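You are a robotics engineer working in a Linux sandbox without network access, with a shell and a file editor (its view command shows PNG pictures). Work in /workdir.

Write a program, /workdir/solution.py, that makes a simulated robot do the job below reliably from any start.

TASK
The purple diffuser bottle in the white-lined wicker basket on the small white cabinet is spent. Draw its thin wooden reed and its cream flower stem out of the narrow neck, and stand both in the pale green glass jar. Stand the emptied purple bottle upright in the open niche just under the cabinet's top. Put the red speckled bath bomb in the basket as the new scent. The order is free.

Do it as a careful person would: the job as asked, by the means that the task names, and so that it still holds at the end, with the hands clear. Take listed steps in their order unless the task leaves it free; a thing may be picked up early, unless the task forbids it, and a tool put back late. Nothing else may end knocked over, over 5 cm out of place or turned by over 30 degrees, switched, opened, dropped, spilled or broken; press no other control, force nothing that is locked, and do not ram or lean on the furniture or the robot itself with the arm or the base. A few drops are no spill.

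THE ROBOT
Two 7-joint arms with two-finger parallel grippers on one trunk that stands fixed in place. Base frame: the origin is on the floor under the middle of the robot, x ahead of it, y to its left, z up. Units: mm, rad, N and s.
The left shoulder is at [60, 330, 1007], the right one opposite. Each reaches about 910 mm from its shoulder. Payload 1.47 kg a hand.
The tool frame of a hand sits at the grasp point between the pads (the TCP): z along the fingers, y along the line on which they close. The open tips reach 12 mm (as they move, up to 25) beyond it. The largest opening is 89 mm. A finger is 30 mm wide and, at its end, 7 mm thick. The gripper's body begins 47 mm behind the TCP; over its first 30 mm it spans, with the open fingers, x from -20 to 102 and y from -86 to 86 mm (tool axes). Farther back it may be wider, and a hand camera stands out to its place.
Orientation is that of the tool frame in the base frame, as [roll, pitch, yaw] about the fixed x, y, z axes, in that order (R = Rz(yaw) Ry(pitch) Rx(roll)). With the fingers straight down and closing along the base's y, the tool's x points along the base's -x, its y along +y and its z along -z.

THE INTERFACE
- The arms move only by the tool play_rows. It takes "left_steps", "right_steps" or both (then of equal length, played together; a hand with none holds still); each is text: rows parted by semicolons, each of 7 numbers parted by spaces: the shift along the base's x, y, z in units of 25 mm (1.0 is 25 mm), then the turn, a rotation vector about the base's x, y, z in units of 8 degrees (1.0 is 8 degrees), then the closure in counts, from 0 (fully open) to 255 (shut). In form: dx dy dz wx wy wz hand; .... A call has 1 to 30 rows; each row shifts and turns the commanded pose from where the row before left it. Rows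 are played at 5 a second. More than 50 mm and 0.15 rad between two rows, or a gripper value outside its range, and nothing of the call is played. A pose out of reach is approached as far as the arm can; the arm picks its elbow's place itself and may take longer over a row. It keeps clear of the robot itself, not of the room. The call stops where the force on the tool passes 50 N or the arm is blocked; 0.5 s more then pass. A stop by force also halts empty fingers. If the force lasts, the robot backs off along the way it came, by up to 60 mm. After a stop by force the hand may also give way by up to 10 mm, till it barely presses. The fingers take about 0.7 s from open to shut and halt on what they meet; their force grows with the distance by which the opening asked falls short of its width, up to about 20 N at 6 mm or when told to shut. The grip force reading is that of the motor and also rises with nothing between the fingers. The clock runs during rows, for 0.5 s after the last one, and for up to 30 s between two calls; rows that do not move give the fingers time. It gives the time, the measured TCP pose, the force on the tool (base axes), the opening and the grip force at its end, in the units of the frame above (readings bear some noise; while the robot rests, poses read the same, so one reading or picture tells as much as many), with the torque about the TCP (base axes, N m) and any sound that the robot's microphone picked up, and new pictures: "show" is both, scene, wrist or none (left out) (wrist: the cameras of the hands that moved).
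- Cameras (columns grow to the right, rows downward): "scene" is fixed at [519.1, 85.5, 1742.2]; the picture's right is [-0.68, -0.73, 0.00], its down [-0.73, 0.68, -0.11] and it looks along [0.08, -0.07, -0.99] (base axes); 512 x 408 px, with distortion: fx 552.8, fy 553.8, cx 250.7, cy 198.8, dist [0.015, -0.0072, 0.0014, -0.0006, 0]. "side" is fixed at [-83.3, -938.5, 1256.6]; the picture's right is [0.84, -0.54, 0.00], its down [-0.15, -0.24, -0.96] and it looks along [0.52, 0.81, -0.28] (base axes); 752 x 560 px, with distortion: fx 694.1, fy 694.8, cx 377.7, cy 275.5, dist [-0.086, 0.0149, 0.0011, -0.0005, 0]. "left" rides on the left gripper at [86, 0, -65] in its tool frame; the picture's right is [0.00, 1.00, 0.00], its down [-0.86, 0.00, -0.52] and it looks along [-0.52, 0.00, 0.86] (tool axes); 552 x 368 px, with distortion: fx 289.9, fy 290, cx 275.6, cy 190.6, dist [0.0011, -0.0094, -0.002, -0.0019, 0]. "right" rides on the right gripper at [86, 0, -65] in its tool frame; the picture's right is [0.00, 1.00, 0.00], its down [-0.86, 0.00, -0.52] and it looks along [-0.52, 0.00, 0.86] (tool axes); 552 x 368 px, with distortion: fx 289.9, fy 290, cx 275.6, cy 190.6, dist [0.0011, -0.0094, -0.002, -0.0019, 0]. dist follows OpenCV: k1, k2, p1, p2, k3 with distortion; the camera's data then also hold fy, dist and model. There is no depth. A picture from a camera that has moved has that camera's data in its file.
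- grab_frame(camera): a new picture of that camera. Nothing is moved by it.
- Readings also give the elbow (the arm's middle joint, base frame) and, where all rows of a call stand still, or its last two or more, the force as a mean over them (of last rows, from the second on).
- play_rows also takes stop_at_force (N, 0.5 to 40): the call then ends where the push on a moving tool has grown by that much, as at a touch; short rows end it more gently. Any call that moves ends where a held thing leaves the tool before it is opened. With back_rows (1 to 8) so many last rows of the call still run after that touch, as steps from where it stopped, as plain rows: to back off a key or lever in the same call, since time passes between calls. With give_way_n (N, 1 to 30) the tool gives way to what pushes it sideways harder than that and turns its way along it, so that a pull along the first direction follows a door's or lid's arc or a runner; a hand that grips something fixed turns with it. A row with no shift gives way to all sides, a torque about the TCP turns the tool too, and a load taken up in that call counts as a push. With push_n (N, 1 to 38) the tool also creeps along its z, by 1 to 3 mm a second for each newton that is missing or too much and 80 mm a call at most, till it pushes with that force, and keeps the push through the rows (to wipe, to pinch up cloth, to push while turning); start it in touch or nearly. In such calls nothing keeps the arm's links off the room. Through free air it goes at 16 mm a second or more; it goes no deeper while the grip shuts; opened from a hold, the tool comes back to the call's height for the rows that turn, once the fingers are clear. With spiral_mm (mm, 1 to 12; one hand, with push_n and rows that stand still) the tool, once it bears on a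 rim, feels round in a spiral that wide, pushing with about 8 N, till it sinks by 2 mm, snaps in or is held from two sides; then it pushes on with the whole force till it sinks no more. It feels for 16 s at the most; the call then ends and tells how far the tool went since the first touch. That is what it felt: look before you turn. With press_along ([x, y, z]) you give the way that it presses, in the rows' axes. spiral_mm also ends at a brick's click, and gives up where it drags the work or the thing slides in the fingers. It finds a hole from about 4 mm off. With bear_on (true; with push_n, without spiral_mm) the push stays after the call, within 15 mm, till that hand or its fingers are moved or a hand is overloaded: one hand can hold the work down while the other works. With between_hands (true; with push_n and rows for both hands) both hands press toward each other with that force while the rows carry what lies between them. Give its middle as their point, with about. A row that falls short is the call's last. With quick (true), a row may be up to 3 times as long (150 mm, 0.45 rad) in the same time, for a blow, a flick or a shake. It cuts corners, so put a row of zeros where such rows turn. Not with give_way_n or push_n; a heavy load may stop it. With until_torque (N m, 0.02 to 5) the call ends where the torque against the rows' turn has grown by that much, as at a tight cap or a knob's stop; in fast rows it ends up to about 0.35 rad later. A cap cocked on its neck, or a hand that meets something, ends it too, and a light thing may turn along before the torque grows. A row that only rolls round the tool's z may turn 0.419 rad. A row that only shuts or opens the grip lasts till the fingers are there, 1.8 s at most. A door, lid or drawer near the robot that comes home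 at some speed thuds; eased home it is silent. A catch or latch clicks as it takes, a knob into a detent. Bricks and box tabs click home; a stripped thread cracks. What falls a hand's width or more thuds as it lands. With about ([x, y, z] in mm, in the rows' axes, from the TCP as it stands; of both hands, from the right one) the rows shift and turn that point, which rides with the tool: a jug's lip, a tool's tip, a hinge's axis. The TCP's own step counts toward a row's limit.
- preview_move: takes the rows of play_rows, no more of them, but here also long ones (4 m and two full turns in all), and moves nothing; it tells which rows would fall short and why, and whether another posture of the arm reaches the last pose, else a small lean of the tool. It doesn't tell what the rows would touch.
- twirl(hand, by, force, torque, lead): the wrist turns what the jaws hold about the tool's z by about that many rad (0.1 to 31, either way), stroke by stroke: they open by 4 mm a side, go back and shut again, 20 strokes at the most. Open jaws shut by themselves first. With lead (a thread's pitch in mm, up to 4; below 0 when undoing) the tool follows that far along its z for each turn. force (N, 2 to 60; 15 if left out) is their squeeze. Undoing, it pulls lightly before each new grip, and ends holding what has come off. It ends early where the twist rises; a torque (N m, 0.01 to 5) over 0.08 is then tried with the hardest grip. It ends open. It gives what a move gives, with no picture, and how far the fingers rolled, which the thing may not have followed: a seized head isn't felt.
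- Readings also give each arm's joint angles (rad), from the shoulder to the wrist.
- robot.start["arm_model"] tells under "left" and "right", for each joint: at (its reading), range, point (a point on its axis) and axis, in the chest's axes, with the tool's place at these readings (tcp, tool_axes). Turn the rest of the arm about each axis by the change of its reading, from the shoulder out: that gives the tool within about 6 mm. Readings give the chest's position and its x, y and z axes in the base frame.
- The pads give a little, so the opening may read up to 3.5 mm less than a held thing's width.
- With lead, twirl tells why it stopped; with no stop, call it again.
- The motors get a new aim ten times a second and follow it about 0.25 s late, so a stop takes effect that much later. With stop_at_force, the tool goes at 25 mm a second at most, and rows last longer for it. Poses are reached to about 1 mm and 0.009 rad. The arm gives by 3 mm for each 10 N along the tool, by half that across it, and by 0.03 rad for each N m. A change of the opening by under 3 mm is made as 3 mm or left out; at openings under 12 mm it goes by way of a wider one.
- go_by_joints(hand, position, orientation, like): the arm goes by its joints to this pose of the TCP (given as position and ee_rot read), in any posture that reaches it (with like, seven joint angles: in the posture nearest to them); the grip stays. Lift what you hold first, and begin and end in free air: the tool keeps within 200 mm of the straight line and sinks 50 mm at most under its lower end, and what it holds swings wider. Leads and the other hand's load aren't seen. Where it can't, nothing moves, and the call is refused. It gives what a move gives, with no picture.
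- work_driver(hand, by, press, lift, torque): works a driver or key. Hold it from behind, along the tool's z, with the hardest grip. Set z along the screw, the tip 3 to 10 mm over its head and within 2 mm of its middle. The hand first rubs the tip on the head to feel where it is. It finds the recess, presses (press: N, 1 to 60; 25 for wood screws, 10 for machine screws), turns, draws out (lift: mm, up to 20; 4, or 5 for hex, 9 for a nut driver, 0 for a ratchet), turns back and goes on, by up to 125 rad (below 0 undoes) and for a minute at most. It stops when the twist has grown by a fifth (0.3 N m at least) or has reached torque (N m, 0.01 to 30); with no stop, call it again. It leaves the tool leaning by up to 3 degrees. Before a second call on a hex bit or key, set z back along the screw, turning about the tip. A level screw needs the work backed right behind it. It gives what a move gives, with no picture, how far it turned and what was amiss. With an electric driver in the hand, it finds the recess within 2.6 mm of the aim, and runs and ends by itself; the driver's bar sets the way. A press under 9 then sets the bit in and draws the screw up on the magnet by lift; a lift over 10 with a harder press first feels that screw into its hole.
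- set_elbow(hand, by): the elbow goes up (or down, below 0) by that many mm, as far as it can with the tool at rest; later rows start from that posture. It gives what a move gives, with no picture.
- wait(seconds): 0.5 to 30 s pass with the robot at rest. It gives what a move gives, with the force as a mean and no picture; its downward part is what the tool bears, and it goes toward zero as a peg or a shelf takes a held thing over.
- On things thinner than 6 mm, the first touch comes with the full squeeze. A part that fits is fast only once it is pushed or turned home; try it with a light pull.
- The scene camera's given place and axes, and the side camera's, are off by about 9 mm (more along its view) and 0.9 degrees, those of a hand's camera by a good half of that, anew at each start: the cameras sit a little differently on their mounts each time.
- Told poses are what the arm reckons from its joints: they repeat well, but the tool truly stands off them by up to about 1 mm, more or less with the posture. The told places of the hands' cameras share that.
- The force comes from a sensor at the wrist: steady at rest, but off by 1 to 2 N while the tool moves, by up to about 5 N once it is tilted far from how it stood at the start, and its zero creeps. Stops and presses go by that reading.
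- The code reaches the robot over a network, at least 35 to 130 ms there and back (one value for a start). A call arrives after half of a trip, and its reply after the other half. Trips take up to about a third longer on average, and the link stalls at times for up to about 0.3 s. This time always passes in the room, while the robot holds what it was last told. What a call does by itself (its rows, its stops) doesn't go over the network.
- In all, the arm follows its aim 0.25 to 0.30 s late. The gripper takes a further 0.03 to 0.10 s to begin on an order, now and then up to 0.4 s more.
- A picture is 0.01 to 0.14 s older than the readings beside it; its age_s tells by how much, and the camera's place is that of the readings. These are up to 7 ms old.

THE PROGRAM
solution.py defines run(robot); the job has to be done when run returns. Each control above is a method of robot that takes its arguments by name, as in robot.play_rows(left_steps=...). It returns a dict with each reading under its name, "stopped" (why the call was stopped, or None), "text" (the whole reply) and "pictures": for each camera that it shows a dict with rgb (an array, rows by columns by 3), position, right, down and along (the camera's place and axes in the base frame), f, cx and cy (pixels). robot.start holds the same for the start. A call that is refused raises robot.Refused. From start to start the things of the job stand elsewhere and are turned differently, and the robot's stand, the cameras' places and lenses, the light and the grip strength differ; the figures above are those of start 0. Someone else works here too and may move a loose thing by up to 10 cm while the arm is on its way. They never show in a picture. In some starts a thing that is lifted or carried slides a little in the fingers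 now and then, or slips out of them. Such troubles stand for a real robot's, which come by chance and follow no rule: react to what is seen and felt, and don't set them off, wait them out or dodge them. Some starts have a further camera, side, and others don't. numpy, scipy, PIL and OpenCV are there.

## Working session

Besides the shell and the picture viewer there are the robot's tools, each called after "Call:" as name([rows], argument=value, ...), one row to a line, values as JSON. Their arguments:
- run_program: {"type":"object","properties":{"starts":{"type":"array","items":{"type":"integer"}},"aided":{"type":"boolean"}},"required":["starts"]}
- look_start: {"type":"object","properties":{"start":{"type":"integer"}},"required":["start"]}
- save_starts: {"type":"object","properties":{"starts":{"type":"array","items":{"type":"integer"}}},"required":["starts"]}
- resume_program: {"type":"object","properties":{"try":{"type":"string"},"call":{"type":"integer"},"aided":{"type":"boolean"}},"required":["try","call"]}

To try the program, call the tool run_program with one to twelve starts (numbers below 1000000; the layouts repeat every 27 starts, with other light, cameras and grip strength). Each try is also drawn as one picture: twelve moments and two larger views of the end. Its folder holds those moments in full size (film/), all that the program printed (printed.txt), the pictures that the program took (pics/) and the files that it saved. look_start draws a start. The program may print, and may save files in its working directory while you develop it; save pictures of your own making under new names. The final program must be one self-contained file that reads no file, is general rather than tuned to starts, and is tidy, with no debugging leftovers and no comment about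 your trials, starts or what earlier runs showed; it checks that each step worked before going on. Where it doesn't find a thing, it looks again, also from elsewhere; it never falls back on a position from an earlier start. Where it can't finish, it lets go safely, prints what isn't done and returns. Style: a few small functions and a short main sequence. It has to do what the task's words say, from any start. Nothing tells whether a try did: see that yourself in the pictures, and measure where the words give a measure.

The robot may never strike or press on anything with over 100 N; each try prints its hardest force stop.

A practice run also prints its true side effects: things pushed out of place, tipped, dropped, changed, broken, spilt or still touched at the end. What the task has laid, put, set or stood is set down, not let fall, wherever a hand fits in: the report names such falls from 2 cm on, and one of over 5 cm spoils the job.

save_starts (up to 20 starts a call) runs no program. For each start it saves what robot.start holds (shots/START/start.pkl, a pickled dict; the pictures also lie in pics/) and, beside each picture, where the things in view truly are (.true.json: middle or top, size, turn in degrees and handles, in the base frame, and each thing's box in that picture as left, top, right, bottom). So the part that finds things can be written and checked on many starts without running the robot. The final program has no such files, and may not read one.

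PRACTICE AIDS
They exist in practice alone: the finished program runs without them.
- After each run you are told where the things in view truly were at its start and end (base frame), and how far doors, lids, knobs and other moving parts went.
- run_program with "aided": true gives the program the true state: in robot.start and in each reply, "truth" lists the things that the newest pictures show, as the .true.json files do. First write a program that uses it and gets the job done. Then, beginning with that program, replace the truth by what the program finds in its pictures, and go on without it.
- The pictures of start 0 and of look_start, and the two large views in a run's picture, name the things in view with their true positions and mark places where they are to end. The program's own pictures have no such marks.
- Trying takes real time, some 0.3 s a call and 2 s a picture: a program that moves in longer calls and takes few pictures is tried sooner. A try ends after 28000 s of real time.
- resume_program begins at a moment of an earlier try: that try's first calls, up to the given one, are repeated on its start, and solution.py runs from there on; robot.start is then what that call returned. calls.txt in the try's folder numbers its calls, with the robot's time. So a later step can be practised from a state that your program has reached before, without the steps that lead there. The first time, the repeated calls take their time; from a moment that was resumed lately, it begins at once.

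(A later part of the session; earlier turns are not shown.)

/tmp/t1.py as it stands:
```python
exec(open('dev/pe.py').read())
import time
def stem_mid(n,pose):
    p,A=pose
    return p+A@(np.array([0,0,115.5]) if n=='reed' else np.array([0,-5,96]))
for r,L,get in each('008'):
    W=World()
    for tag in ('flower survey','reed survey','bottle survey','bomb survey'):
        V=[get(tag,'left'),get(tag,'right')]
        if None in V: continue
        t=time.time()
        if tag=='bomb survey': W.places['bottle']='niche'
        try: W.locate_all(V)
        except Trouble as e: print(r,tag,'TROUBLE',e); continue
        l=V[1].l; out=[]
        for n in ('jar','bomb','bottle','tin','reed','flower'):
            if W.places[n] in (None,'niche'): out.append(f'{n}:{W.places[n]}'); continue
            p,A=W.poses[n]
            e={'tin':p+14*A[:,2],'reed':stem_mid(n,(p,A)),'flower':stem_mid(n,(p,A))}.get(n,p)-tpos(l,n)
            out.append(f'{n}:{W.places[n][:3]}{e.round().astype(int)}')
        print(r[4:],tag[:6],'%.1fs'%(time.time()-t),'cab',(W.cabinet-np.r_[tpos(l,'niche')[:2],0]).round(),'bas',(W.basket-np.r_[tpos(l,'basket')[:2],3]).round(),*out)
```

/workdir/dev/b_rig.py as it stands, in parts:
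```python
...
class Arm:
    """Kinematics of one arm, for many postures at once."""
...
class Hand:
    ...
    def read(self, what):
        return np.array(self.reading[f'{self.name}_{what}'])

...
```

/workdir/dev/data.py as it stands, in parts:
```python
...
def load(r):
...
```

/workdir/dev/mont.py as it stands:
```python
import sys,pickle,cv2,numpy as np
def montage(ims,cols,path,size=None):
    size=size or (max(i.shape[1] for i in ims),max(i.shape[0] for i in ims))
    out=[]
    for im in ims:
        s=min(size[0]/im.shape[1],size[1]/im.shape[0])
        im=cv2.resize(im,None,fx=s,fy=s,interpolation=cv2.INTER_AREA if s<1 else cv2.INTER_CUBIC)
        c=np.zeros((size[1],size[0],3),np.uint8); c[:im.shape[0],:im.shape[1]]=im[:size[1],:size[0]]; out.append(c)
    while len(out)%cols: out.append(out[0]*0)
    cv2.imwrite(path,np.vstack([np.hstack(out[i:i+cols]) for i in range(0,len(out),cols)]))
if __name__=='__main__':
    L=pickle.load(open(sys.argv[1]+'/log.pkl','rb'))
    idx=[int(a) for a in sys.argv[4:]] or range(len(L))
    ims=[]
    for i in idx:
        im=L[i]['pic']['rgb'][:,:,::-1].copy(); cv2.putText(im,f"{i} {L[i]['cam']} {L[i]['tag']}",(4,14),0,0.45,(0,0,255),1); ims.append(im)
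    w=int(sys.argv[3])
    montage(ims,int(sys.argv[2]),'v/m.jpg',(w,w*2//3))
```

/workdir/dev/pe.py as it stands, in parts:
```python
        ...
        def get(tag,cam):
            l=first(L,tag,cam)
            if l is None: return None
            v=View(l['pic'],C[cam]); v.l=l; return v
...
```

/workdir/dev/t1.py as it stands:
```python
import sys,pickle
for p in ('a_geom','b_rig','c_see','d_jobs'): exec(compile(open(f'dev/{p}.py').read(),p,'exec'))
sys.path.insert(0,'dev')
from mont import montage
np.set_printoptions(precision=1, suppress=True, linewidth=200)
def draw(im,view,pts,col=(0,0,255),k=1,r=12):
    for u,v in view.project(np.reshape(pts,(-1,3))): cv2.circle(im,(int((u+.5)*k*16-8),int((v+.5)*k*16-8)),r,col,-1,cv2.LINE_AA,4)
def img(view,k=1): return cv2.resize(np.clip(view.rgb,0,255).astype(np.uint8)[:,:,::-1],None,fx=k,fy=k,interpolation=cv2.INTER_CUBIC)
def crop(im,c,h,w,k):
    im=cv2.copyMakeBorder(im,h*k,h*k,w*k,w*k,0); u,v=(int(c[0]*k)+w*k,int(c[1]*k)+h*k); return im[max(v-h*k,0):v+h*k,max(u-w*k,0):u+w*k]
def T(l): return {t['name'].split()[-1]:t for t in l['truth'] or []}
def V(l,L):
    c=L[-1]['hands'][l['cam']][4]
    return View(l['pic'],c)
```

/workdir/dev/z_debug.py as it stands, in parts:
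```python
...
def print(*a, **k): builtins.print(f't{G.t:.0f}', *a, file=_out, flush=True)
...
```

Call:
run_program(starts=[42,69,48,46,33,57,34,38,47,49], aided=true)

```text
start 42: the program ran to its end; ended at 370 s after 258 calls; force stops 0; side effects: reed diffuser tipped; reed diffuser was dropped, not set down; reed diffuser bottle was let fall 8 cm into its place; picture: runs/013_start42/film.png
truly, at the start (base frame, mm): diffuser reed middle [629.0, 67.0, 908.0], turned 25.0 degrees; cutting jar top [527.0, -52.0, 786.0], turned 23.0 degrees; diffuser flower middle [621.0, 64.0, 889.0], turned -20.0 degrees; reed diffuser bottle middle [625.0, 75.0, 841.0], turned -20.0 degrees; bath bomb middle [640.0, -70.0, 810.0], turned 0.0 degrees; wicker basket top [585.0, 115.0, 787.0], turned 0.0 degrees; cutting jar middle [527.0, -52.0, 820.0], turned 23.0 degrees; patterned tin middle [575.0, 130.0, 829.0], turned -12.0 degrees; toothbrush middle [665.0, -281.0, 900.0], turned -59.0 degrees; tongue cleaner middle [677.0, -270.0, 913.0], turned 1.0 degrees; toothbrush middle [657.0, -319.0, 899.0], turned -23.0 degrees; wicker basket middle [585.0, 115.0, 826.0], turned 3.0 degrees; toothbrush middle [675.0, -319.0, 898.0], turned 29.0 degrees; toothbrush holder middle [652.0, -295.0, 849.0], turned 0.0 degrees; basin tap lever middle [600.0, -448.0, 921.0], turned to -0.0 degrees (shut 0.0, open 25.0)
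truly, at the end (base frame, mm): diffuser reed middle [491.0, -38.0, 883.0], turned 7.0 degrees; cutting jar top [527.0, -52.0, 786.0], turned 23.0 degrees; diffuser flower middle [498.0, -65.0, 865.0], turned -72.0 degrees; reed diffuser bottle middle [637.0, 134.0, 807.0], turned 9.0 degrees; bath bomb middle [582.0, 76.0, 815.0], turned -71.0 degrees; wicker basket top [586.0, 116.0, 787.0], turned 0.0 degrees; cutting jar middle [527.0, -52.0, 820.0], turned 23.0 degrees; toothbrush middle [665.0, -281.0, 900.0], turned -59.0 degrees; patterned tin middle [574.0, 131.0, 829.0], turned -10.0 degrees; tongue cleaner middle [677.0, -270.0, 913.0], turned 1.0 degrees; toothbrush middle [657.0, -319.0, 899.0], turned -23.0 degrees; toothbrush middle [675.0, -319.0, 898.0], turned 29.0 degrees; wicker basket middle [586.0, 116.0, 826.0], turned 3.0 degrees; toothbrush holder middle [652.0, -295.0, 849.0], turned 0.0 degrees; basin tap lever middle [600.0, -448.0, 921.0], turned to -0.0 degrees (shut 0.0, open 25.0); empty toothpaste tube middle [672.0, -375.0, 875.0], turned -90.0 degrees
truly, parts that move: basin tap lever turns from 0 (shut) to 25 (open) degrees: -0 at the start, -0 to -0 on the way, -0 at the end; tap head turns from -40 (shut) to 40 (open) degrees: -0 at the start, -0 to -0 on the way, -0 at the end; soap pump slides from 0 (shut) to 11 (open) mm: -0 at the start, -0 to -0 on the way, -0 at the end; pop-up plug slides from 0 (shut) to 11 (open) mm: -0 at the start, -0 to -0 on the way, -0 at the end

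start 69: the program ran to its end; ended at 306 s after 160 calls; force stops 0; side effects: none; picture: runs/013_start69/film.png
truly, at the start (base frame, mm): diffuser reed middle [629.0, 67.0, 908.0], turned 25.0 degrees; cutting jar top [527.0, -52.0, 786.0], turned 23.0 degrees; diffuser flower middle [621.0, 64.0, 889.0], turned -20.0 degrees; reed diffuser bottle middle [625.0, 75.0, 841.0], turned -20.0 degrees; side cabinet niche top [590.0, 95.0, 560.0], turned -90.0 degrees; bath bomb middle [640.0, -70.0, 810.0], turned 0.0 degrees; wicker basket top [585.0, 115.0, 787.0], turned 0.0 degrees; patterned tin middle [575.0, 130.0, 829.0], turned -12.0 degrees; cutting jar middle [527.0, -52.0, 820.0], turned 23.0 degrees; wicker basket middle [585.0, 115.0, 826.0], turned 3.0 degrees; toothbrush middle [665.0, -281.0, 900.0], turned -59.0 degrees; tongue cleaner middle [677.0, -270.0, 913.0], turned 1.0 degrees; toothbrush middle [657.0, -319.0, 899.0], turned -23.0 degrees; toothbrush middle [675.0, -319.0, 898.0], turned 29.0 degrees; toothbrush holder middle [652.0, -295.0, 849.0], turned 0.0 degrees; basin tap lever middle [600.0, -448.0, 921.0], turned to -0.0 degrees (shut 0.0, open 25.0)
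truly, at the end (base frame, mm): diffuser reed middle [508.0, -23.0, 884.0], turned 22.0 degrees; cutting jar top [520.0, -59.0, 786.0], turned 27.0 degrees; diffuser flower middle [505.0, -86.0, 865.0], turned -28.0 degrees; reed diffuser bottle middle [539.0, 85.0, 614.0], turned -48.0 degrees; side cabinet niche top [590.0, 95.0, 560.0], turned -90.0 degrees; bath bomb middle [582.0, 71.0, 815.0], turned -51.0 degrees; cutting jar middle [520.0, -59.0, 820.0], turned 27.0 degrees; toothbrush middle [665.0, -281.0, 900.0], turned -59.0 degrees; patterned tin middle [575.0, 130.0, 829.0], turned -12.0 degrees; tongue cleaner middle [677.0, -270.0, 913.0], turned 1.0 degrees; toothbrush middle [657.0, -319.0, 899.0], turned -23.0 degrees; toothbrush middle [675.0, -319.0, 898.0], turned 29.0 degrees; wicker basket middle [585.0, 115.0, 826.0], turned 3.0 degrees; toothbrush holder middle [652.0, -295.0, 849.0], turned 0.0 degrees; basin tap lever middle [600.0, -448.0, 921.0], turned to -0.0 degrees (shut 0.0, open 25.0); empty toothpaste tube middle [672.0, -375.0, 875.0], turned -90.0 degrees
truly, parts that move: basin tap lever turns from 0 (shut) to 25 (open) degrees: -0 at the start, -0 to -0 on the way, -0 at the end; tap head turns from -40 (shut) to 40 (open) degrees: -0 at the start, -0 to -0 on the way, -0 at the end; side cabinet door turns from 0 (shut) to 105 (open) degrees: 0 at the start, 0 to 0 on the way, 0 at the end

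start 48: the program ran to its end; ended at 258 s after 156 calls; force stops 0; side effects: none; picture: runs/013_start48/film.png
truly, at the start (base frame, mm): diffuser reed middle [779.0, 66.0, 908.0], turned 25.0 degrees; cutting jar top [668.0, -79.0, 786.0], turned 0.0 degrees; diffuser flower middle [771.0, 63.0, 889.0], turned -20.0 degrees; reed diffuser bottle middle [775.0, 74.0, 841.0], turned -20.0 degrees; side cabinet niche top [740.0, -5.0, 560.0], turned -90.0 degrees; bath bomb middle [771.0, -165.0, 810.0], turned 51.0 degrees; wicker basket top [735.0, 114.0, 787.0], turned 0.0 degrees; cutting jar middle [668.0, -79.0, 820.0], turned 0.0 degrees
truly, at the end (base frame, mm): diffuser reed middle [650.0, -45.0, 883.0], turned 40.0 degrees; cutting jar top [668.0, -79.0, 786.0], turned 0.0 degrees; diffuser flower middle [638.0, -81.0, 866.0], turned -45.0 degrees; reed diffuser bottle middle [697.0, -12.0, 614.0], turned -75.0 degrees; side cabinet niche top [740.0, -5.0, 560.0], turned -90.0 degrees; bath bomb middle [752.0, 74.0, 815.0], turned -109.0 degrees; wicker basket top [735.0, 114.0, 787.0], turned 0.0 degrees; patterned tin middle [725.0, 129.0, 829.0], turned -11.0 degrees; wicker basket middle [735.0, 114.0, 826.0], turned 3.0 degrees; cutting jar middle [668.0, -79.0, 820.0], turned 0.0 degrees; toothbrush middle [815.0, -381.0, 900.0], turned -59.0 degrees; tongue cleaner middle [827.0, -370.0, 913.0], turned 1.0 degrees; toothbrush middle [807.0, -419.0, 899.0], turned -23.0 degrees; toothbrush middle [825.0, -419.0, 898.0], turned 29.0 degrees; toothbrush holder middle [802.0, -395.0, 849.0], turned 0.0 degrees; basin tap lever middle [750.0, -548.0, 921.0], turned to -0.0 degrees (shut 0.0, open 25.0)
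truly, parts that move: basin tap lever turns from 0 (shut) to 25 (open) degrees: -0 at the start, -0 to -0 on the way, -0 at the end; side cabinet door turns from 0 (shut) to 105 (open) degrees: 0 at the start, 0 to 0 on the way, 0 at the end; tap head turns from -40 (shut) to 40 (open) degrees: -0 at the start, -0 to -0 on the way, -0 at the end

start 46: the program ran to its end; ended at 265 s after 160 calls; force stops 0; side effects: none; picture: runs/013_start46/film.png
truly, at the start (base frame, mm): diffuser reed middle [779.0, 78.0, 908.0], turned 25.0 degrees; cutting jar top [666.0, -40.0, 786.0], turned 87.0 degrees; diffuser flower middle [771.0, 75.0, 889.0], turned -20.0 degrees; reed diffuser bottle middle [775.0, 86.0, 841.0], turned -20.0 degrees; side cabinet niche top [740.0, 45.0, 560.0], turned -90.0 degrees; bath bomb middle [751.0, -32.0, 810.0], turned 73.0 degrees; wicker basket top [735.0, 126.0, 787.0], turned 0.0 degrees; cutting jar middle [666.0, -40.0, 820.0], turned 87.0 degrees
truly, at the end (base frame, mm): diffuser reed middle [638.0, -12.0, 883.0], turned 21.0 degrees; cutting jar top [666.0, -40.0, 786.0], turned 87.0 degrees; diffuser flower middle [642.0, -59.0, 868.0], turned -79.0 degrees; reed diffuser bottle middle [694.0, 35.0, 614.0], turned -92.0 degrees; side cabinet niche top [740.0, 45.0, 560.0], turned -90.0 degrees; bath bomb middle [739.0, 93.0, 815.0], turned -90.0 degrees; wicker basket top [735.0, 126.0, 787.0], turned 0.0 degrees; patterned tin middle [725.0, 141.0, 829.0], turned -12.0 degrees; cutting jar middle [666.0, -40.0, 820.0], turned 87.0 degrees; wicker basket middle [735.0, 126.0, 826.0], turned 3.0 degrees; toothbrush middle [815.0, -331.0, 900.0], turned -59.0 degrees; tongue cleaner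 middle [827.0, -320.0, 913.0], turned 1.0 degrees; toothbrush middle [807.0, -369.0, 899.0], turned -23.0 degrees; toothbrush middle [825.0, -369.0, 898.0], turned 29.0 degrees; toothbrush holder middle [802.0, -345.0, 849.0], turned 0.0 degrees; basin tap lever middle [750.0, -498.0, 921.0], turned to -0.0 degrees (shut 0.0, open 25.0)
truly, parts that move: basin tap lever turns from 0 (shut) to 25 (open) degrees: -0 at the start, -0 to -0 on the way, -0 at the end; tap head turns from -40 (shut) to 40 (open) degrees: -0 at the start, -0 to -0 on the way, -0 at the end; side cabinet door turns from 0 (shut) to 105 (open) degrees: 0 at the start, 0 to 0 on the way, 0 at the end

start 33: the program ran to its end; ended at 249 s after 159 calls; force stops 0; side effects: none; picture: runs/013_start33/film.png
truly, at the start (base frame, mm): diffuser reed middle [779.0, 88.0, 908.0], turned 25.0 degrees; cutting jar top [702.0, -37.0, 786.0], turned -134.0 degrees; diffuser flower middle [771.0, 85.0, 889.0], turned -20.0 degrees; reed diffuser bottle middle [775.0, 96.0, 841.0], turned -20.0 degrees; side cabinet niche top [740.0, 45.0, 560.0], turned -90.0 degrees; bath bomb middle [809.0, -117.0, 810.0], turned 62.0 degrees; wicker basket top [735.0, 136.0, 787.0], turned 0.0 degrees
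truly, at the end (base frame, mm): diffuser reed middle [698.0, -3.0, 886.0], turned 28.0 degrees; cutting jar top [702.0, -37.0, 786.0], turned -135.0 degrees; diffuser flower middle [682.0, -16.0, 867.0], turned -48.0 degrees; reed diffuser bottle middle [695.0, 35.0, 614.0], turned -65.0 degrees; side cabinet niche top [740.0, 45.0, 560.0], turned -90.0 degrees; bath bomb middle [764.0, 80.0, 816.0], turned 32.0 degrees; wicker basket top [735.0, 136.0, 787.0], turned 0.0 degrees; patterned tin middle [725.0, 151.0, 829.0], turned -12.0 degrees; wicker basket middle [735.0, 136.0, 826.0], turned 3.0 degrees; toothbrush middle [815.0, -331.0, 900.0], turned -59.0 degrees; cutting jar middle [702.0, -37.0, 820.0], turned -135.0 degrees; tongue cleaner middle [827.0, -320.0, 913.0], turned 1.0 degrees; toothbrush middle [807.0, -369.0, 899.0], turned -23.0 degrees; toothbrush middle [825.0, -369.0, 898.0], turned 29.0 degrees; toothbrush holder middle [802.0, -345.0, 849.0], turned 0.0 degrees; basin tap lever middle [750.0, -498.0, 921.0], turned to -0.0 degrees (shut 0.0, open 25.0)
truly, parts that move: basin tap lever turns from 0 (shut) to 25 (open) degrees: -0 at the start, -0 to -0 on the way, -0 at the end; tap head turns from -40 (shut) to 40 (open) degrees: -0 at the start, -0 to -0 on the way, -0 at the end; side cabinet door turns from 0 (shut) to 105 (open) degrees: 0 at the start, 0 to 0 on the way, 0 at the end; pop-up plug slides from 0 (shut) to 11 (open) mm: -0 at the start, -0 to -0 on the way, -0 at the end

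start 57: the program ran to its end; ended at 247 s after 161 calls; force stops 0; side effects: none; picture: runs/013_start57/film.png
truly, at the start (base frame, mm): diffuser reed middle [829.0, 77.0, 908.0], turned 25.0 degrees; cutting jar top [720.0, -25.0, 786.0], turned -6.0 degrees; diffuser flower middle [821.0, 74.0, 889.0], turned -20.0 degrees; reed diffuser bottle middle [825.0, 85.0, 841.0], turned -20.0 degrees; side cabinet niche top [790.0, 45.0, 560.0], turned -90.0 degrees; bath bomb middle [821.0, -101.0, 810.0], turned -89.0 degrees; wicker basket top [785.0, 125.0, 787.0], turned 0.0 degrees
truly, at the end (base frame, mm): diffuser reed middle [697.0, 7.0, 883.0], turned 46.0 degrees; cutting jar top [720.0, -25.0, 786.0], turned -5.0 degrees; diffuser flower middle [690.0, -26.0, 866.0], turned -45.0 degrees; reed diffuser bottle middle [743.0, 34.0, 614.0], turned -67.0 degrees; side cabinet niche top [790.0, 45.0, 560.0], turned -90.0 degrees; bath bomb middle [814.0, 88.0, 816.0], turned 28.0 degrees; wicker basket top [785.0, 125.0, 787.0], turned 0.0 degrees; patterned tin middle [776.0, 141.0, 829.0], turned -8.0 degrees; cutting jar middle [720.0, -25.0, 820.0], turned -5.0 degrees; wicker basket middle [785.0, 125.0, 826.0], turned 3.0 degrees; toothbrush middle [865.0, -331.0, 900.0], turned -59.0 degrees; toothbrush middle [857.0, -369.0, 899.0], turned -23.0 degrees; tongue cleaner middle [877.0, -320.0, 913.0], turned 1.0 degrees; toothbrush middle [875.0, -369.0, 898.0], turned 29.0 degrees; toothbrush holder middle [852.0, -345.0, 849.0], turned 0.0 degrees; basin tap lever middle [800.0, -498.0, 921.0], turned to -0.0 degrees (shut 0.0, open 25.0)
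truly, parts that move: basin tap lever turns from 0 (shut) to 25 (open) degrees: -0 at the start, -0 to -0 on the way, -0 at the end; side cabinet door turns from 0 (shut) to 105 (open) degrees: 0 at the start, 0 to 0 on the way, 0 at the end; pop-up plug slides from 0 (shut) to 11 (open) mm: -0 at the start, -0 to -0 on the way, -0 at the end; tap head turns from -40 (shut) to 40 (open) degrees: -0 at the start, -0 to -0 on the way, -0 at the end

start 34: the program ran to its end; ended at 236 s after 156 calls; force stops 0; side effects: none; picture: runs/013_start34/film.png
truly, at the start (base frame, mm): diffuser reed middle [729.0, 18.0, 908.0], turned 25.0 degrees; cutting jar top [654.0, -100.0, 786.0], turned 76.0 degrees; diffuser flower middle [721.0, 15.0, 889.0], turned -20.0 degrees; reed diffuser bottle middle [725.0, 26.0, 841.0], turned -20.0 degrees; side cabinet niche top [690.0, 45.0, 560.0], turned -90.0 degrees; bath bomb middle [752.0, -91.0, 810.0], turned -165.0 degrees
truly, at the end (base frame, mm): diffuser reed middle [630.0, -69.0, 883.0], turned 29.0 degrees; cutting jar top [654.0, -100.0, 786.0], turned 76.0 degrees; diffuser flower middle [642.0, -129.0, 867.0], turned -34.0 degrees; reed diffuser bottle middle [650.0, 34.0, 614.0], turned -69.0 degrees; side cabinet niche top [690.0, 45.0, 560.0], turned -90.0 degrees; bath bomb middle [690.0, 23.0, 815.0], turned 150.0 degrees; cutting jar middle [654.0, -100.0, 820.0], turned 76.0 degrees; patterned tin middle [675.0, 81.0, 829.0], turned -12.0 degrees; toothbrush middle [765.0, -331.0, 900.0], turned -59.0 degrees; toothbrush middle [757.0, -369.0, 899.0], turned -23.0 degrees; tongue cleaner middle [777.0, -320.0, 913.0], turned 1.0 degrees; wicker basket middle [685.0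, 66.0, 826.0], turned 3.0 degrees; toothbrush middle [775.0, -369.0, 898.0], turned 29.0 degrees; toothbrush holder middle [752.0, -345.0, 849.0], turned 0.0 degrees; basin tap lever middle [700.0, -498.0, 921.0], turned to -0.0 degrees (shut 0.0, open 25.0)
truly, parts that move: basin tap lever turns from 0 (shut) to 25 (open) degrees: -0 at the start, -0 to -0 on the way, -0 at the end; tap head turns from -40 (shut) to 40 (open) degrees: -0 at the start, -0 to -0 on the way, -0 at the end; side cabinet door turns from 0 (shut) to 105 (open) degrees: 0 at the start, 0 to 0 on the way, 0 at the end

start 38: the program ran to its end; ended at 265 s after 158 calls; force stops 0; side effects: none; picture: runs/013_start38/film.png
truly, at the start (base frame, mm): diffuser reed middle [729.0, -32.0, 908.0], turned 25.0 degrees; cutting jar top [662.0, -172.0, 786.0], turned 179.0 degrees; diffuser flower middle [721.0, -35.0, 889.0], turned -20.0 degrees; reed diffuser bottle middle [725.0, -24.0, 841.0], turned -20.0 degrees; side cabinet niche top [690.0, -5.0, 560.0], turned -90.0 degrees; bath bomb middle [740.0, -169.0, 810.0], turned 0.0 degrees; patterned tin middle [675.0, 31.0, 829.0], turned -12.0 degrees; cutting jar middle [662.0, -172.0, 820.0], turned 179.0 degrees; wicker basket middle [685.0, 16.0, 826.0], turned 3.0 degrees
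truly, at the end (base frame, mm): diffuser reed middle [648.0, -136.0, 883.0], turned 41.0 degrees; cutting jar top [662.0, -172.0, 786.0], turned 179.0 degrees; diffuser flower middle [633.0, -183.0, 865.0], turned -78.0 degrees; reed diffuser bottle middle [649.0, -14.0, 614.0], turned -62.0 degrees; side cabinet niche top [690.0, -5.0, 560.0], turned -90.0 degrees; bath bomb middle [703.0, -24.0, 815.0], turned 73.0 degrees; wicker basket top [685.0, 16.0, 787.0], turned 0.0 degrees; cutting jar middle [662.0, -172.0, 820.0], turned 179.0 degrees; patterned tin middle [675.0, 31.0, 829.0], turned -12.0 degrees; toothbrush middle [765.0, -381.0, 900.0], turned -59.0 degrees; tongue cleaner middle [777.0, -370.0, 913.0], turned 1.0 degrees; toothbrush middle [757.0, -419.0, 899.0], turned -23.0 degrees; wicker basket middle [685.0, 16.0, 826.0], turned 3.0 degrees; toothbrush middle [775.0, -419.0, 897.0], turned 29.0 degrees; toothbrush holder middle [752.0, -395.0, 849.0], turned 0.0 degrees; basin tap lever middle [700.0, -548.0, 921.0], turned to -0.0 degrees (shut 0.0, open 25.0)
truly, parts that move: basin tap lever turns from 0 (shut) to 25 (open) degrees: -0 at the start, -0 to -0 on the way, -0 at the end; tap head turns from -40 (shut) to 40 (open) degrees: -0 at the start, -0 to -0 on the way, -0 at the end; pop-up plug slides from 0 (shut) to 11 (open) mm: -0 at the start, -0 to -0 on the way, -0 at the end; side cabinet door turns from 0 (shut) to 105 (open) degrees: 0 at the start, 0 to 0 on the way, 0 at the end

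start 47: the program ran to its end; ended at 246 s after 160 calls; force stops 0; side effects: none; picture: runs/013_start47/film.png
truly, at the start (base frame, mm): diffuser reed middle [779.0, 76.0, 908.0], turned 25.0 degrees; cutting jar top [698.0, -48.0, 786.0], turned -97.0 degrees; diffuser flower middle [771.0, 73.0, 889.0], turned -20.0 degrees; reed diffuser bottle middle [775.0, 84.0, 841.0], turned -20.0 degrees; side cabinet niche top [740.0, 45.0, 560.0], turned -90.0 degrees; bath bomb middle [782.0, -37.0, 810.0], turned -97.0 degrees; cutting jar middle [698.0, -48.0, 820.0], turned -97.0 degrees
truly, at the end (base frame, mm): diffuser reed middle [664.0, -25.0, 883.0], turned 32.0 degrees; cutting jar top [696.0, -48.0, 786.0], turned -96.0 degrees; diffuser flower middle [669.0, -64.0, 865.0], turned -63.0 degrees; reed diffuser bottle middle [693.0, 34.0, 614.0], turned -80.0 degrees; bath bomb middle [745.0, 63.0, 816.0], turned 56.0 degrees; wicker basket top [735.0, 124.0, 787.0], turned 0.0 degrees; patterned tin middle [725.0, 139.0, 829.0], turned -12.0 degrees; cutting jar middle [696.0, -48.0, 820.0], turned -96.0 degrees; wicker basket middle [735.0, 124.0, 826.0], turned 3.0 degrees; toothbrush middle [815.0, -331.0, 900.0], turned -59.0 degrees; toothbrush middle [807.0, -369.0, 899.0], turned -23.0 degrees; tongue cleaner middle [827.0, -320.0, 913.0], turned 1.0 degrees; toothbrush middle [825.0, -369.0, 898.0], turned 29.0 degrees; toothbrush holder middle [802.0, -345.0, 849.0], turned 0.0 degrees; basin tap lever middle [750.0, -498.0, 921.0], turned to -0.0 degrees (shut 0.0, open 25.0)
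truly, parts that move: basin tap lever turns from 0 (shut) to 25 (open) degrees: -0 at the start, -0 to -0 on the way, -0 at the end; tap head turns from -40 (shut) to 40 (open) degrees: -0 at the start, -0 to -0 on the way, -0 at the end; side cabinet door turns from 0 (shut) to 105 (open) degrees: 0 at the start, 0 to 0 on the way, 0 at the end

start 49: the program ran to its end; ended at 274 s after 182 calls; force stops 0; side effects: none; picture: runs/013_start49/film.png
truly, at the start (base frame, mm): diffuser reed middle [729.0, 133.0, 908.0], turned 25.0 degrees; cutting jar top [614.0, 26.0, 786.0], turned -8.0 degrees; diffuser flower middle [721.0, 130.0, 889.0], turned -20.0 degrees; reed diffuser bottle middle [725.0, 141.0, 841.0], turned -20.0 degrees; side cabinet niche top [690.0, 95.0, 560.0], turned -90.0 degrees; bath bomb middle [758.0, -14.0, 810.0], turned -100.0 degrees; wicker basket top [685.0, 181.0, 787.0], turned 0.0 degrees; cutting jar middle [614.0, 26.0, 820.0], turned -8.0 degrees
truly, at the end (base frame, mm): diffuser reed middle [601.0, 62.0, 883.0], turned 44.0 degrees; cutting jar top [614.0, 26.0, 786.0], turned -8.0 degrees; diffuser flower middle [585.0, 33.0, 866.0], turned -57.0 degrees; reed diffuser bottle middle [644.0, 82.0, 614.0], turned -58.0 degrees; bath bomb middle [692.0, 116.0, 816.0], turned 140.0 degrees; wicker basket top [685.0, 181.0, 787.0], turned 0.0 degrees; patterned tin middle [675.0, 196.0, 829.0], turned -12.0 degrees; cutting jar middle [614.0, 26.0, 820.0], turned -8.0 degrees; wicker basket middle [685.0, 181.0, 826.0], turned 3.0 degrees; toothbrush middle [765.0, -281.0, 900.0], turned -59.0 degrees; toothbrush middle [757.0, -319.0, 899.0], turned -23.0 degrees; tongue cleaner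 middle [777.0, -270.0, 913.0], turned 1.0 degrees; toothbrush middle [775.0, -319.0, 898.0], turned 29.0 degrees; toothbrush holder middle [752.0, -295.0, 849.0], turned 0.0 degrees; basin tap lever middle [700.0, -448.0, 921.0], turned to -0.0 degrees (shut 0.0, open 25.0)
truly, parts that move: basin tap lever turns from 0 (shut) to 25 (open) degrees: -0 at the start, -0 to -0 on the way, -0 at the end; tap head turns from -40 (shut) to 40 (open) degrees: -0 at the start, -0 to -0 on the way, -0 at the end; pop-up plug slides from 0 (shut) to 11 (open) mm: -0 at the start, -0 to -0 on the way, -0 at the end; side cabinet door turns from 0 (shut) to 105 (open) degrees: 0 at the start, 0 to 0 on the way, 0 at the end; far basin cupboard door turns from 0 (shut) to 100 (open) degrees: 0 at the start, 0 to 0 on the way, 0 at the end
```

```bash
cd /workdir; for s in 42 69 49 48 46 33 57 34 38 47; do echo == $s; grep -E '!!|plan|route|way|done' runs/013_start$s/trace.txt | grep -v 'put_bomb: bomb \[' | cut -c1-165 | head -32; done
```

```text
== 42
t41    route right None put_flower option 0 L 3.6
t54    route left flower put_flower option 2 L 0.6
t86    route right None survey option 0 L 3.6
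t103    no way left put_reed [ 522.  -47. 1115.]
t103    no way left put_reed [ 522.  -47. 1115.]
t103    no way left put_reed [ 522.  -47. 1115.]
t103    no way left put_reed [ 516.  -51. 1115.]
t118    route left reed put_reed option 4 L 1.6
t157 !! TROUBLE fetch_bottle the bottle slipped out of the left hand
t176 !! TROUBLE fetch_bottle the left hand missed the bottle
t198 !! TROUBLE fetch_bottle the left hand missed the bottle
t220 !! TROUBLE fetch_bottle the left hand missed the bottle
t233    plan right 70 [6. 5. 4. 3.]
t254    plan right 66 [ 7.  3.  0. -0.]
t266 !! put_bomb: bomb slid [-3. -1. 12.]->[-1.  2. 12.] at [586.  80. 914.] tilt 13
t296 !! TROUBLE fetch_bottle the left hand missed the bottle
t319 !! TROUBLE fetch_bottle the left hand missed the bottle
t340 !! TROUBLE fetch_bottle the left hand missed the bottle
t361 !! TROUBLE fetch_bottle the left hand missed the bottle
t370 Not done: the bottle is not seen in the niche
== 69
t47    route left flower put_flower option 3 L 0.4
t84    no way left put_reed [ 515.  -55. 1116.]
t84    no way left put_reed [ 518.  -49. 1116.]
t84    no way left put_reed [ 518.  -49. 1116.]
t84    no way left put_reed [ 518.  -49. 1116.]
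t84    no way left put_reed [ 518.  -49. 1116.]
t84    no way left put_reed [ 511.  -51. 1116.]
t103    route left reed put_reed option 7 L 2.0
t109 !! put_reed: jar [527. -52. 820.]->[524. -55. 820.] yaw 26.0 tilt None
t111 !! put_reed: jar [524. -55. 820.]->[520. -59. 820.] yaw 27.0 tilt None
t151 !! put_bottle: bottle slid [19. -5. -4.]->[18. -2. -2.] at [ 498.    4. 1074.] tilt 1
t177 !! put_bottle: bottle slid [18. -2. -2.]->[18. -0. -4.] at [ 424.  180. 1256.] tilt 54
t186    route right bottle put_bottle option 0 L 2.9
t241    route right None survey option 0 L 3.7
t246    plan right 70 [6. 3. 2. 2.]
t267    plan right 66 [9. 8. 6. 5.]
t305 All done.
== 49
t156 !! refused right [121.  -8. -74. 256. -53. -58.  28.] [ 497.   -2. 1050.] -> [109.  10. -48. 246. -94. -12.  83.] [440.  31. 889.]
t159 !! refused right [120.  10. -57. 248. -79. -13.  70.] [440.  31. 889.] -> [  96.   28.  -21.  236. -134.   35.  138.] [432. -12. 789.]
t165    route right bottle put_bottle option 0 L 2.5
t203    plan right 70 [ 7.  7. -1. -6.]
t219    plan right 66 [ 0. -1. -3. -5.]
t219    plan left 66 [ 7.  7.  6. -2.]
t274 All done.
== 48
t138 !! put_bottle: bottle slid [16. -3. -3.]->[17. -0. -2.] at [ 500.    1. 1074.] tilt 1
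t186    plan right 70 [12. 12. 12. 12.]
t204    plan right 66 [-0. -2. -2. -3.]
t204    plan left 66 [6. 6. 6. 4.]
t230 !! put_bomb: bomb slid [-6. -0.  8.]->[-4.  2.  8.] at [ 471.   -1. 1076.] tilt 66
t258 All done.
== 46
t38 !! put_flower: flower slid [-37.  -1.  59.]->[-43.  -1.  61.] at [ 675.   54. 1033.] tilt 7
t152 !! put_bottle: bottle slid [14. -2. -4.]->[13.  0. -5.] at [548.  66. 958.] tilt 4
t195    plan right 70 [8. 7. 6. 3.]
t213    plan right 66 [ 2. -1. -2. -3.]
t213    plan left 66 [ 6.  6.  5. -3.]
t265 All done.
== 33
t137 !! put_bottle: bottle slid [15. -3. -3.]->[15. -1. -3.] at [ 498.    1. 1073.] tilt 1
t178    plan right 70 [ 9.  8. -0. -4.]
t193    plan right 66 [-4. -4. -5. -5.]
t193    plan left 66 [ 4.  1. -4. -4.]
t249 All done.
== 57
t113    no way right put_bottle [ 413.  -87. 1107.]
t117    route right None put_bottle option 1 L 0.9
t132 !! put_bottle: bottle slid [16. -2. -3.]->[15.  1. -2.] at [ 494.   27. 1165.] tilt 36
t144    route right bottle put_bottle option 0 L 4.8
t171    plan right 70 [12. 12.  4.  4.]
t187    plan right 66 [-6. -7. -8. -9.]
t187    plan left 66 [ 4.  3.  3. -2.]
t228    route left bomb put_bomb option 0 L 2.6
t247 All done.
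== 34
t187    plan right 70 [ 2. -2. -3. -4.]
t206    plan right 66 [8. 7. 4. 4.]
t236 All done.
== 38
t27 !! put_flower: flower slid [-32.  -1.  60.]->[-38.  -1.  61.] at [ 721.  -26. 1022.] tilt 2
t181    plan right 70 [ 3. -3. -4. -5.]
t203    plan right 66 [ 7.  7.  5. -3.]
t242    route right bomb put_bomb option 0 L 2.5
t265 All done.
== 47
t36 !! put_flower: flower slid [-30.  -2.  62.]->[-30.   1.  62.] at [ 694.  -56. 1007.] tilt 2
t37 !! put_flower: flower slid [-30.   1.  62.]->[-29.  -2.  62.] at [695. -52. 978.] tilt 0
t168 !! swing off right [-147.   19.   58.  -53. -188. -175.  214.] [-0. -0. -0.]
t176    plan right 70 [ 1. -0. -0. -4.]
t193    plan right 66 [-2. -3. -3. -3.]
t193    plan left 66 [ 7.  6.  5. -0.]
t224 !! put_bomb: bomb slid [0. 2. 7.]->[1. 1. 4.] at [ 601.  -35. 1112.] tilt 73
t228 !! put_bomb: bomb slid [1. 1. 4.]->[3. 1. 1.] at [736.  77. 923.] tilt 108
t246 All done.
```

```bash
cd /workdir; sed -n '/t1[34].* -- fetch_bottle/,/t200/p' runs/013_start42/trace.txt | cut -c1-200 | head -34; python3 - <<'E'
import pickle,numpy as np
np.set_printoptions(precision=1,suppress=True,linewidth=200)
for m in pickle.load(open('runs/013_start42/moves.pkl','rb'))['moves']:
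    if 148<m['t']<160: print(round(m['t'],1),m['stage'],m['hand'],m['pose'][0],m['w'],m['f'],len(m['args'].get('left_steps','').split(';')))
E
cat > dev/q4.py <<'E'
exec(open('dev/t1.py').read())
L=pickle.load(open(f'runs/013_start42/log.pkl','rb')); ims=[]
for i,l in enumerate(L):
    if 145<l['t']<176:
        print(i,l['tag'],l['cam'],l['t'],T(l).get('bottle')); ims.append(img(V(l,L),1))
cv2.imwrite('v/m.jpg',np.vstack([np.hstack(ims[:2]),np.hstack(ims[2:4])]))
E
python3 dev/q4.py
```

```text
t143 -- fetch_bottle
t150    #20 body bottle [0 0 0] 0.66
t154    take left bottle w 33.5 [0 0 0]
t157    TEXT fetch_bottle stopped in row 9 (left hand): the held thing left the tool; the commanded pose is now the measured one
t157 !! TROUBLE fetch_bottle the bottle slipped out of the left hand
t157 the bottle slipped out of the left hand
t157 -- back_off
t161 -- survey
t163    #22 body jar [2 2 0] 0.63
t163    #22 body bomb [0 3 1] 0.87
t163    #22 body bottle [ 11 -32  33] 0.29
t163    basket [-0.  0.  3.] 1.09
t163    tin [-1  3  0] 0.40 yaw -10
t163    #22 stem reed jar [ 1  2 -1] 0.74 az 167
t163    #22 stem flower jar [7 3 5] 0.36 az -149
t163 -- fetch_bottle
t171    #23 body bottle [  5 -30  33] 0.36
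t176    take left bottle w 56.1 [  5 -30  33]
t176 !! TROUBLE fetch_bottle the left hand missed the bottle
t176 the left hand missed the bottle
t176 -- back_off
t184 -- survey
t185    #25 body jar [2 2 0] 0.63
t185    #25 body bomb [-1  2  1] 0.87
t185    #25 body bottle [ 10 -32  33] 0.28
t185    basket [-0.  0.  3.] 1.09
t185    tin [-1  3  0] 0.40 yaw -10
t185    #25 stem reed jar [ 0  3 -1] 0.74 az 167
t185    #25 stem flower jar [7 2 4] 0.38 az -151
t185 -- fetch_bottle
t194    #26 body bottle [  5 -31  33] 0.36
t198    take left bottle w 56.1 [  5 -31  33]
t198 !! TROUBLE fetch_bottle the left hand missed the bottle
t198 the left hand missed the bottle
149.1 fetch_bottle left [ 543.4  166.8 1024.9] 56.4 [ 0.9  1.4 -0.3] 1
150.3 fetch_bottle left [543.9 113.1 946.1] 56.4 [ 0.8  1.5 -0.2] 1
152.5 fetch_bottle left [619.7  77.3 888.5] 56.4 [ 1.   1.6 -0.3] 7
154.3 fetch_bottle left [619.5  77.6 888.4] 33.5 [ 0.8  2.  -0.4] 1
156.6 fetch_bottle left [ 618.7   78.4 1008.6] 0.0 [ 1.4  1.9 -0.6] 9
159.1 back_off left [ 538.4  172.1 1078.1] 0.0 [ 1.   1.5 -0.2] 1
20 fetch_bottle left 150.3 {'name': 'reed diffuser bottle', 'centre': [625.0, 75.0, 841.0], 'size': [44.0, 44.0, 108.0], 'yaw': -20.0, 'tilt': 0, 'foot_top_z': [787.0, 895.0]}
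21 survey left 162.8 {'name': 'reed diffuser bottle', 'centre': [636.0, 134.0, 807.0], 'size': [44.0, 44.0, 108.0], 'yaw': 9.0, 'tilt': 92, 'foot_top_z': [777.0, 838.0]}
22 survey right 162.8 {'name': 'reed diffuser bottle', 'centre': [636.0, 134.0, 807.0], 'size': [44.0, 44.0, 108.0], 'yaw': 9.0, 'tilt': 92, 'foot_top_z': [777.0, 838.0]}
23 fetch_bottle left 171.2 {'name': 'reed diffuser bottle', 'centre': [636.0, 134.0, 807.0], 'size': [44.0, 44.0, 108.0], 'yaw': 9.0, 'tilt': 92, 'foot_top_z': [777.0, 838.0]}
```

View /workdir/v/m.jpg

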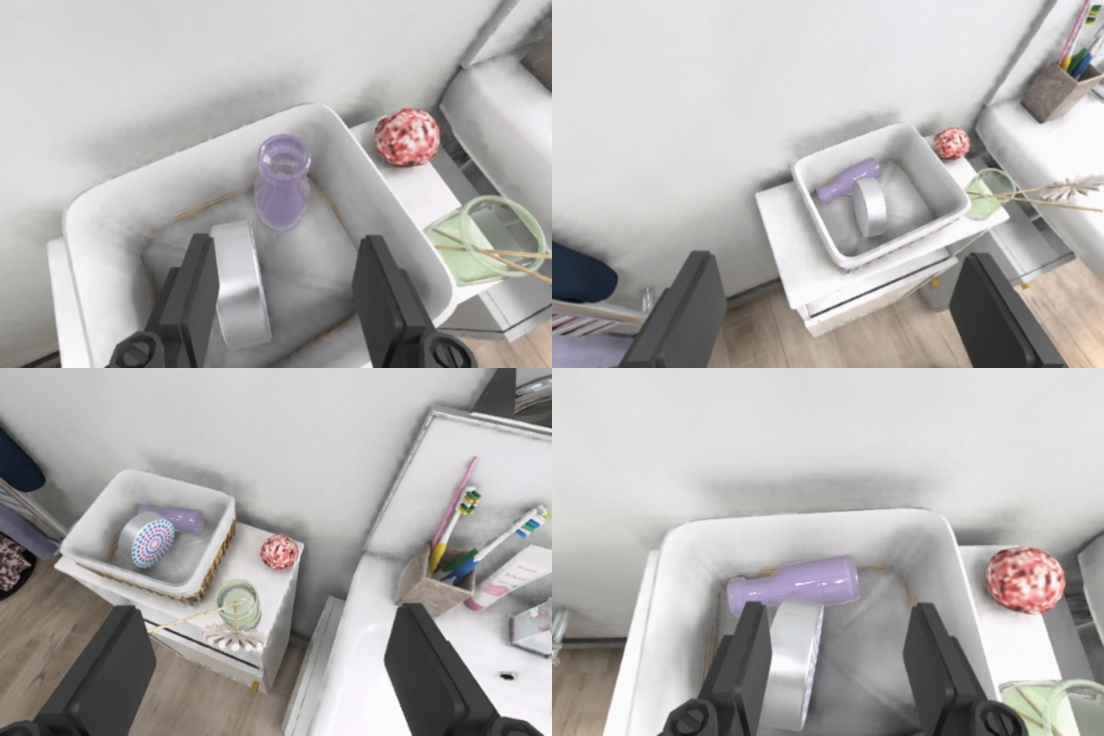

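```bash
cd /workdir; cat > dev/q5.py <<'E'
exec(open('dev/t1.py').read())
import glob
np.set_printoptions(precision=2)
d=pickle.load(open('runs/013_start47/moves.pkl','rb')); arm=Arm(d['start'],'right')
for m in d['moves']:
    if 150<m['t']<178 and m['hand']=='right': print(round(m['t'],1),m['stage'],m['q'],m['pose'][0].round(),np.round(m['args'].get('like',0),2))
print()
# all go_by_joints: deviation vs q2
rows=[]
for run in sorted(glob.glob('runs/01[013]_*')):
    d=pickle.load(open(run+'/moves.pkl','rb')); last={}
    for m in d['moves']:
        if 'like' in m['args']:
            like=np.array(m['args']['like']); dev=abs(m['q']-like).max(); rows.append((dev,run[5:],round(m['t']),m['hand'],m['stage'],like,m['q']))
print(len(rows),np.histogram([r[0] for r in rows],[0,.03,.06,.1,.2,.3,.4,.6,1,10])[0])
for r in sorted(rows,key=lambda r:-r[0])[:16]: print(f'{r[0]:.2f}',*r[1:])
E
python3 dev/q5.py; grep -h refused runs/01[013]_*/trace.txt | grep -v "^t[0-9]* the" | cut -c1-170 | head -30
```

```text
150.2 put_bottle [ 0.95  1.43 -0.11  1.64  0.68 -1.06  0.04] [575.  35. 639.] 0
159.9 survey [ 1.03  1.02 -0.1   1.91  0.8  -0.98 -0.12] [566.  64. 777.] [ 1.03  1.03 -0.1   1.9   0.8  -0.98 -0.11]
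161.1 survey [ 1.1   0.63 -0.08  2.17  0.93 -0.92 -0.28] [526.  58. 894.] [ 1.1   0.63 -0.09  2.17  0.93 -0.91 -0.27]
162.6 survey [ 0.85  0.13 -0.03  2.23  0.57 -0.41 -0.15] [ 551.   66. 1064.] [ 0.9   0.13 -0.09  2.24  0.56 -0.41 -0.14]
164.2 survey [ 0.7  -0.37 -0.07  2.31  0.2   0.08 -0.01] [ 510.  -21. 1208.] [ 0.71 -0.37 -0.08  2.31  0.19  0.09 -0.  ]
167.7 survey [-0.95 -0.68  0.5   1.85 -2.05 -1.16  2.27] [ 431. -179. 1276.] [ 0.51 -0.87 -0.08  2.38 -0.18  0.59  0.13]
170.9 survey [ 0.58 -0.58 -0.35  2.64 -0.31  0.02  0.09] [ 518. -196. 1120.] [ 0.56 -0.58 -0.32  2.65 -0.24  0.01  0.04]
172.0 survey [ 0.58 -0.58 -0.35  2.64 -0.31  0.02  0.09] [ 518. -197. 1120.] 0
175.6 fetch_bomb [ 0.58 -0.58 -0.35  2.64 -0.31  0.02  0.09] [ 518. -197. 1120.] 0

2134 [1102  540  298  158   17    5    8    1    5]
2.35 010_start61 191 left fetch_bomb [-2.02  1.57  2.35  2.75 -1.32  0.91  0.56] [-0.49 -0.59  0.01  2.48 -1.99 -0.81  1.62]
2.28 010_start146 220 left fetch_bomb [-1.91  1.48  2.4   2.75 -1.4   0.92  0.75] [-0.46 -0.67  0.13  2.49 -1.98 -0.74  1.76]
2.23 010_start39 229 left fetch_bomb [-1.86  1.56  2.26  2.64 -1.47  0.96  0.6 ] [-0.45 -0.45  0.03  2.39 -1.94 -0.74  1.59]
2.19 010_start76 254 left fetch_bomb [-2.24  1.54  2.32  2.75 -1.13  0.79  0.31] [-1.45 -0.65  0.56  2.48 -1.71 -1.34  1.33]
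2.14 013_start47 168 right survey [ 0.51 -0.87 -0.08  2.38 -0.18  0.59  0.13] [-0.95 -0.68  0.5   1.85 -2.05 -1.16  2.27]
0.77 010_start76 129 left put_reed [-2.93 -0.88  1.68  0.08 -1.53 -1.41  2.94] [-2.44 -0.8   1.6   0.85 -1.7  -1.33  2.54]
0.53 011_start362 186 right survey [ 0.89 -1.26 -0.45  2.66 -0.83  0.71  0.46] [ 0.53 -1.15 -0.26  2.71 -0.3   0.52  0.08]
0.51 010_start146 210 right survey [ 0.89 -1.29 -0.44  2.67 -0.83  0.73  0.46] [ 0.54 -1.17 -0.26  2.72 -0.31  0.54  0.09]
0.48 011_start142 122 right put_bottle [ 0.92 -0.76 -0.5   2.87 -0.47 -0.18  0.07] [ 0.96 -0.78 -0.4   2.89  0.01 -0.19 -0.3 ]
0.47 011_start224 146 right put_bottle [ 0.93 -0.76 -0.49  2.87 -0.44 -0.18  0.04] [ 0.96 -0.78 -0.39  2.89  0.03 -0.19 -0.33]
0.45 010_start76 206 left put_bottle [-1.97  1.81  2.35  2.72 -1.35  1.13  0.42] [-2.34  1.44  2.33  2.76 -1.    0.67  0.22]
0.45 010_start76 155 left put_reed [-0.66  1.1   2.14  1.67 -1.63  1.29  0.72] [-0.91  0.7   1.92  1.68 -1.18  0.87  0.66]
0.44 010_start39 150 right put_bottle [-0.91 -1.66  0.82  2.78  2.04  1.55 -1.21] [-0.56 -1.29  0.78  2.74  1.88  1.11 -1.36]
0.41 010_start39 149 right put_bottle [-0.77 -1.18  0.68  2.51  1.62  1.1  -1.1 ] [-0.37 -0.93  0.56  2.51  1.42  0.7  -1.07]
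0.40 011_start215 124 right put_bottle [-2.11  0.65  2.56  2.43 -2.66 -0.17  2.26] [-2.13  0.67  2.5   2.49 -2.32 -0.16  1.86]
0.38 011_start326 165 right survey [ 0.38 -0.58 -0.22  2.1  -2.96 -0.59  2.79] [ 0.06 -0.56 -0.1   2.13 -2.58 -0.64  2.42]
t160 !! refused right [ -47.  -83.  122.  216.   58.   27. -230.] [ 420.  115. 1181.] -> [ -68.  -97.  142.  206.    0.   30. -233.] [ 434.  153. 1126.]
t160 !! TROUBLE put_bottle the right arm refused: it found no way there; nothing moved
t169 !! refused right [  80.  -42.    9.  232.  222.   -8. -215.] [ 426.   -1. 1129.] -> [  76.    1.   14.  226.  184.  -46. -169.] [490. -56. 981.]
t169 !! TROUBLE put_bottle the right arm refused: it found no way there; nothing moved
t169 !! refused right [ -94. -123.  200.  252.  109.   -0.   -6.] [ 481. -107.  837.] -> [-148. -137.  241.  209.   92.  -49.    8.] [544. -18. 704.]
t169 !! TROUBLE put_bottle the right arm refused: it found no way there; nothing moved
t265 !! refused right [ 192.  118. -233.  206.  100.  153.  -87.] [ 470. -189. 1144.] -> [ 215.  150. -291.  242.  122.  160.  -85.] [ 334. -197. 1260.]
t265 !! TROUBLE back_off the right arm refused: it found no way there; nothing moved
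t131 !! refused left [-238.  -55.  160.   54. -140.  -95.  240.] [ 595.   46. 1493.] -> [-209.  -20.  180.   72. -145.  -45.  204.] [ 499.  130. 1700.]
t131 !! TROUBLE put_reed the left arm refused: it found no way there; nothing moved
t522 !! refused left [ -92.  -30.   51.  192. -161.  -63.  164.] [ 597.  297. 1296.] -> [ -81.   -7.   69.  185. -124.   -4.  139.] [ 698.  314. 1270.]
t522 !! TROUBLE put_bomb the left arm refused: it found no way there; nothing moved
t562 !! refused left [-146.  113.  213.  235.  -90.  112.   69.] [ 454.  159. 1039.] -> [-183.  151.  263.  262. -119.  111.   68.] [ 399.  250. 1190.]
t562 !! TROUBLE survey the left arm refused: it found no way there; nothing moved
t230 !! refused right [  -8.   22.   44.  192. -128.  -22.  110.] [ 631.    4. 1092.] -> [ -10.  -10.   32.  208. -174.  -76.  142.] [ 467.   -5. 1143.]
t209 !! refused right [ 218.  -47. -152.  117.  -63.  128. -146.] [ 659. -243. 1314.] -> [ 165.    3. -120.   97.  -22.  136. -146.] [ 548. -137. 1444.]
t212 !! refused right [ 219.  -11. -152.   98.  -48.  139. -136.] [ 549. -136. 1443.] -> [ 115.   52.  -89.   76.   17.  145. -147.] [ 593.   22. 1286.]
t178 !! refused right [  24.   82.   86.  220. -221.  112.  268.] [407. 109. 741.] -> [  76.  101.   33.  208. -238.  131.  287.] [424.  81. 638.]
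t198 !! refused right [ -19.  -51.   63.  266. -141.   -4.  180.] [445. -95. 979.] -> [ -39.  -77.   41.  253. -177.  -56.  198.] [ 429. -128. 1123.]
t200 !! refused right [  58.  -79.  -20.  274. -113.   10.  112.] [ 429. -127. 1123.] -> [ -60. -104.   20.  239. -215. -109.  218.] [ 326. -191. 1185.]
t203 !! refused right [  97. -140.  -18.  274.  -76.   90.   66.] [ 325. -192. 1186.] -> [ -58.  -78.   47.  245. -187.  -72.  197.] [ 430. -149. 1120.]
t226 !! refused right [  47.   80.   58.  232. -227.  140.  231.] [430.  22. 714.] -> [  32.  123.   70.  212. -265.  157.  258.] [424.  81. 638.]
t227 !! refused right [  50.   99.   55.  219. -244.  143.  256.] [425.  60. 664.] -> [  56.   85.   76.  248. -218.  163.  265.] [309.  35. 714.]
t253 !! refused right [  92.  -62.   30.  248. -113.  122.  137.] [ 348.  -73. 1143.] -> [ 112. -121.   -2.  247.  -73.  108.   80.] [ 290. -149. 1260.]
t275 !! refused right [  53.   77.   54.  231. -230.  144.  234.] [438.  39. 736.] -> [  34.  122.   69.  212. -263.  155.  260.] [424.  81. 638.]
t366 !! refused right [-144.  -84.  207.  250.  -17. -108.   88.] [477.  56. 902.] -> [ -96.  -51.  168.  295.  -15. -112.   66.] [384. -22. 947.]
t156 !! refused right [121.  -8. -74. 256. -53. -58.  28.] [ 497.   -2. 1050.] -> [109.  10. -48. 246. -94. -12.  83.] [440.  31. 889.]
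t159 !! refused right [120.  10. -57. 248. -79. -13.  70.] [440.  31. 889.] -> [  96.   28.  -21.  236. -134.   35.  138.] [432. -12. 789.]
```

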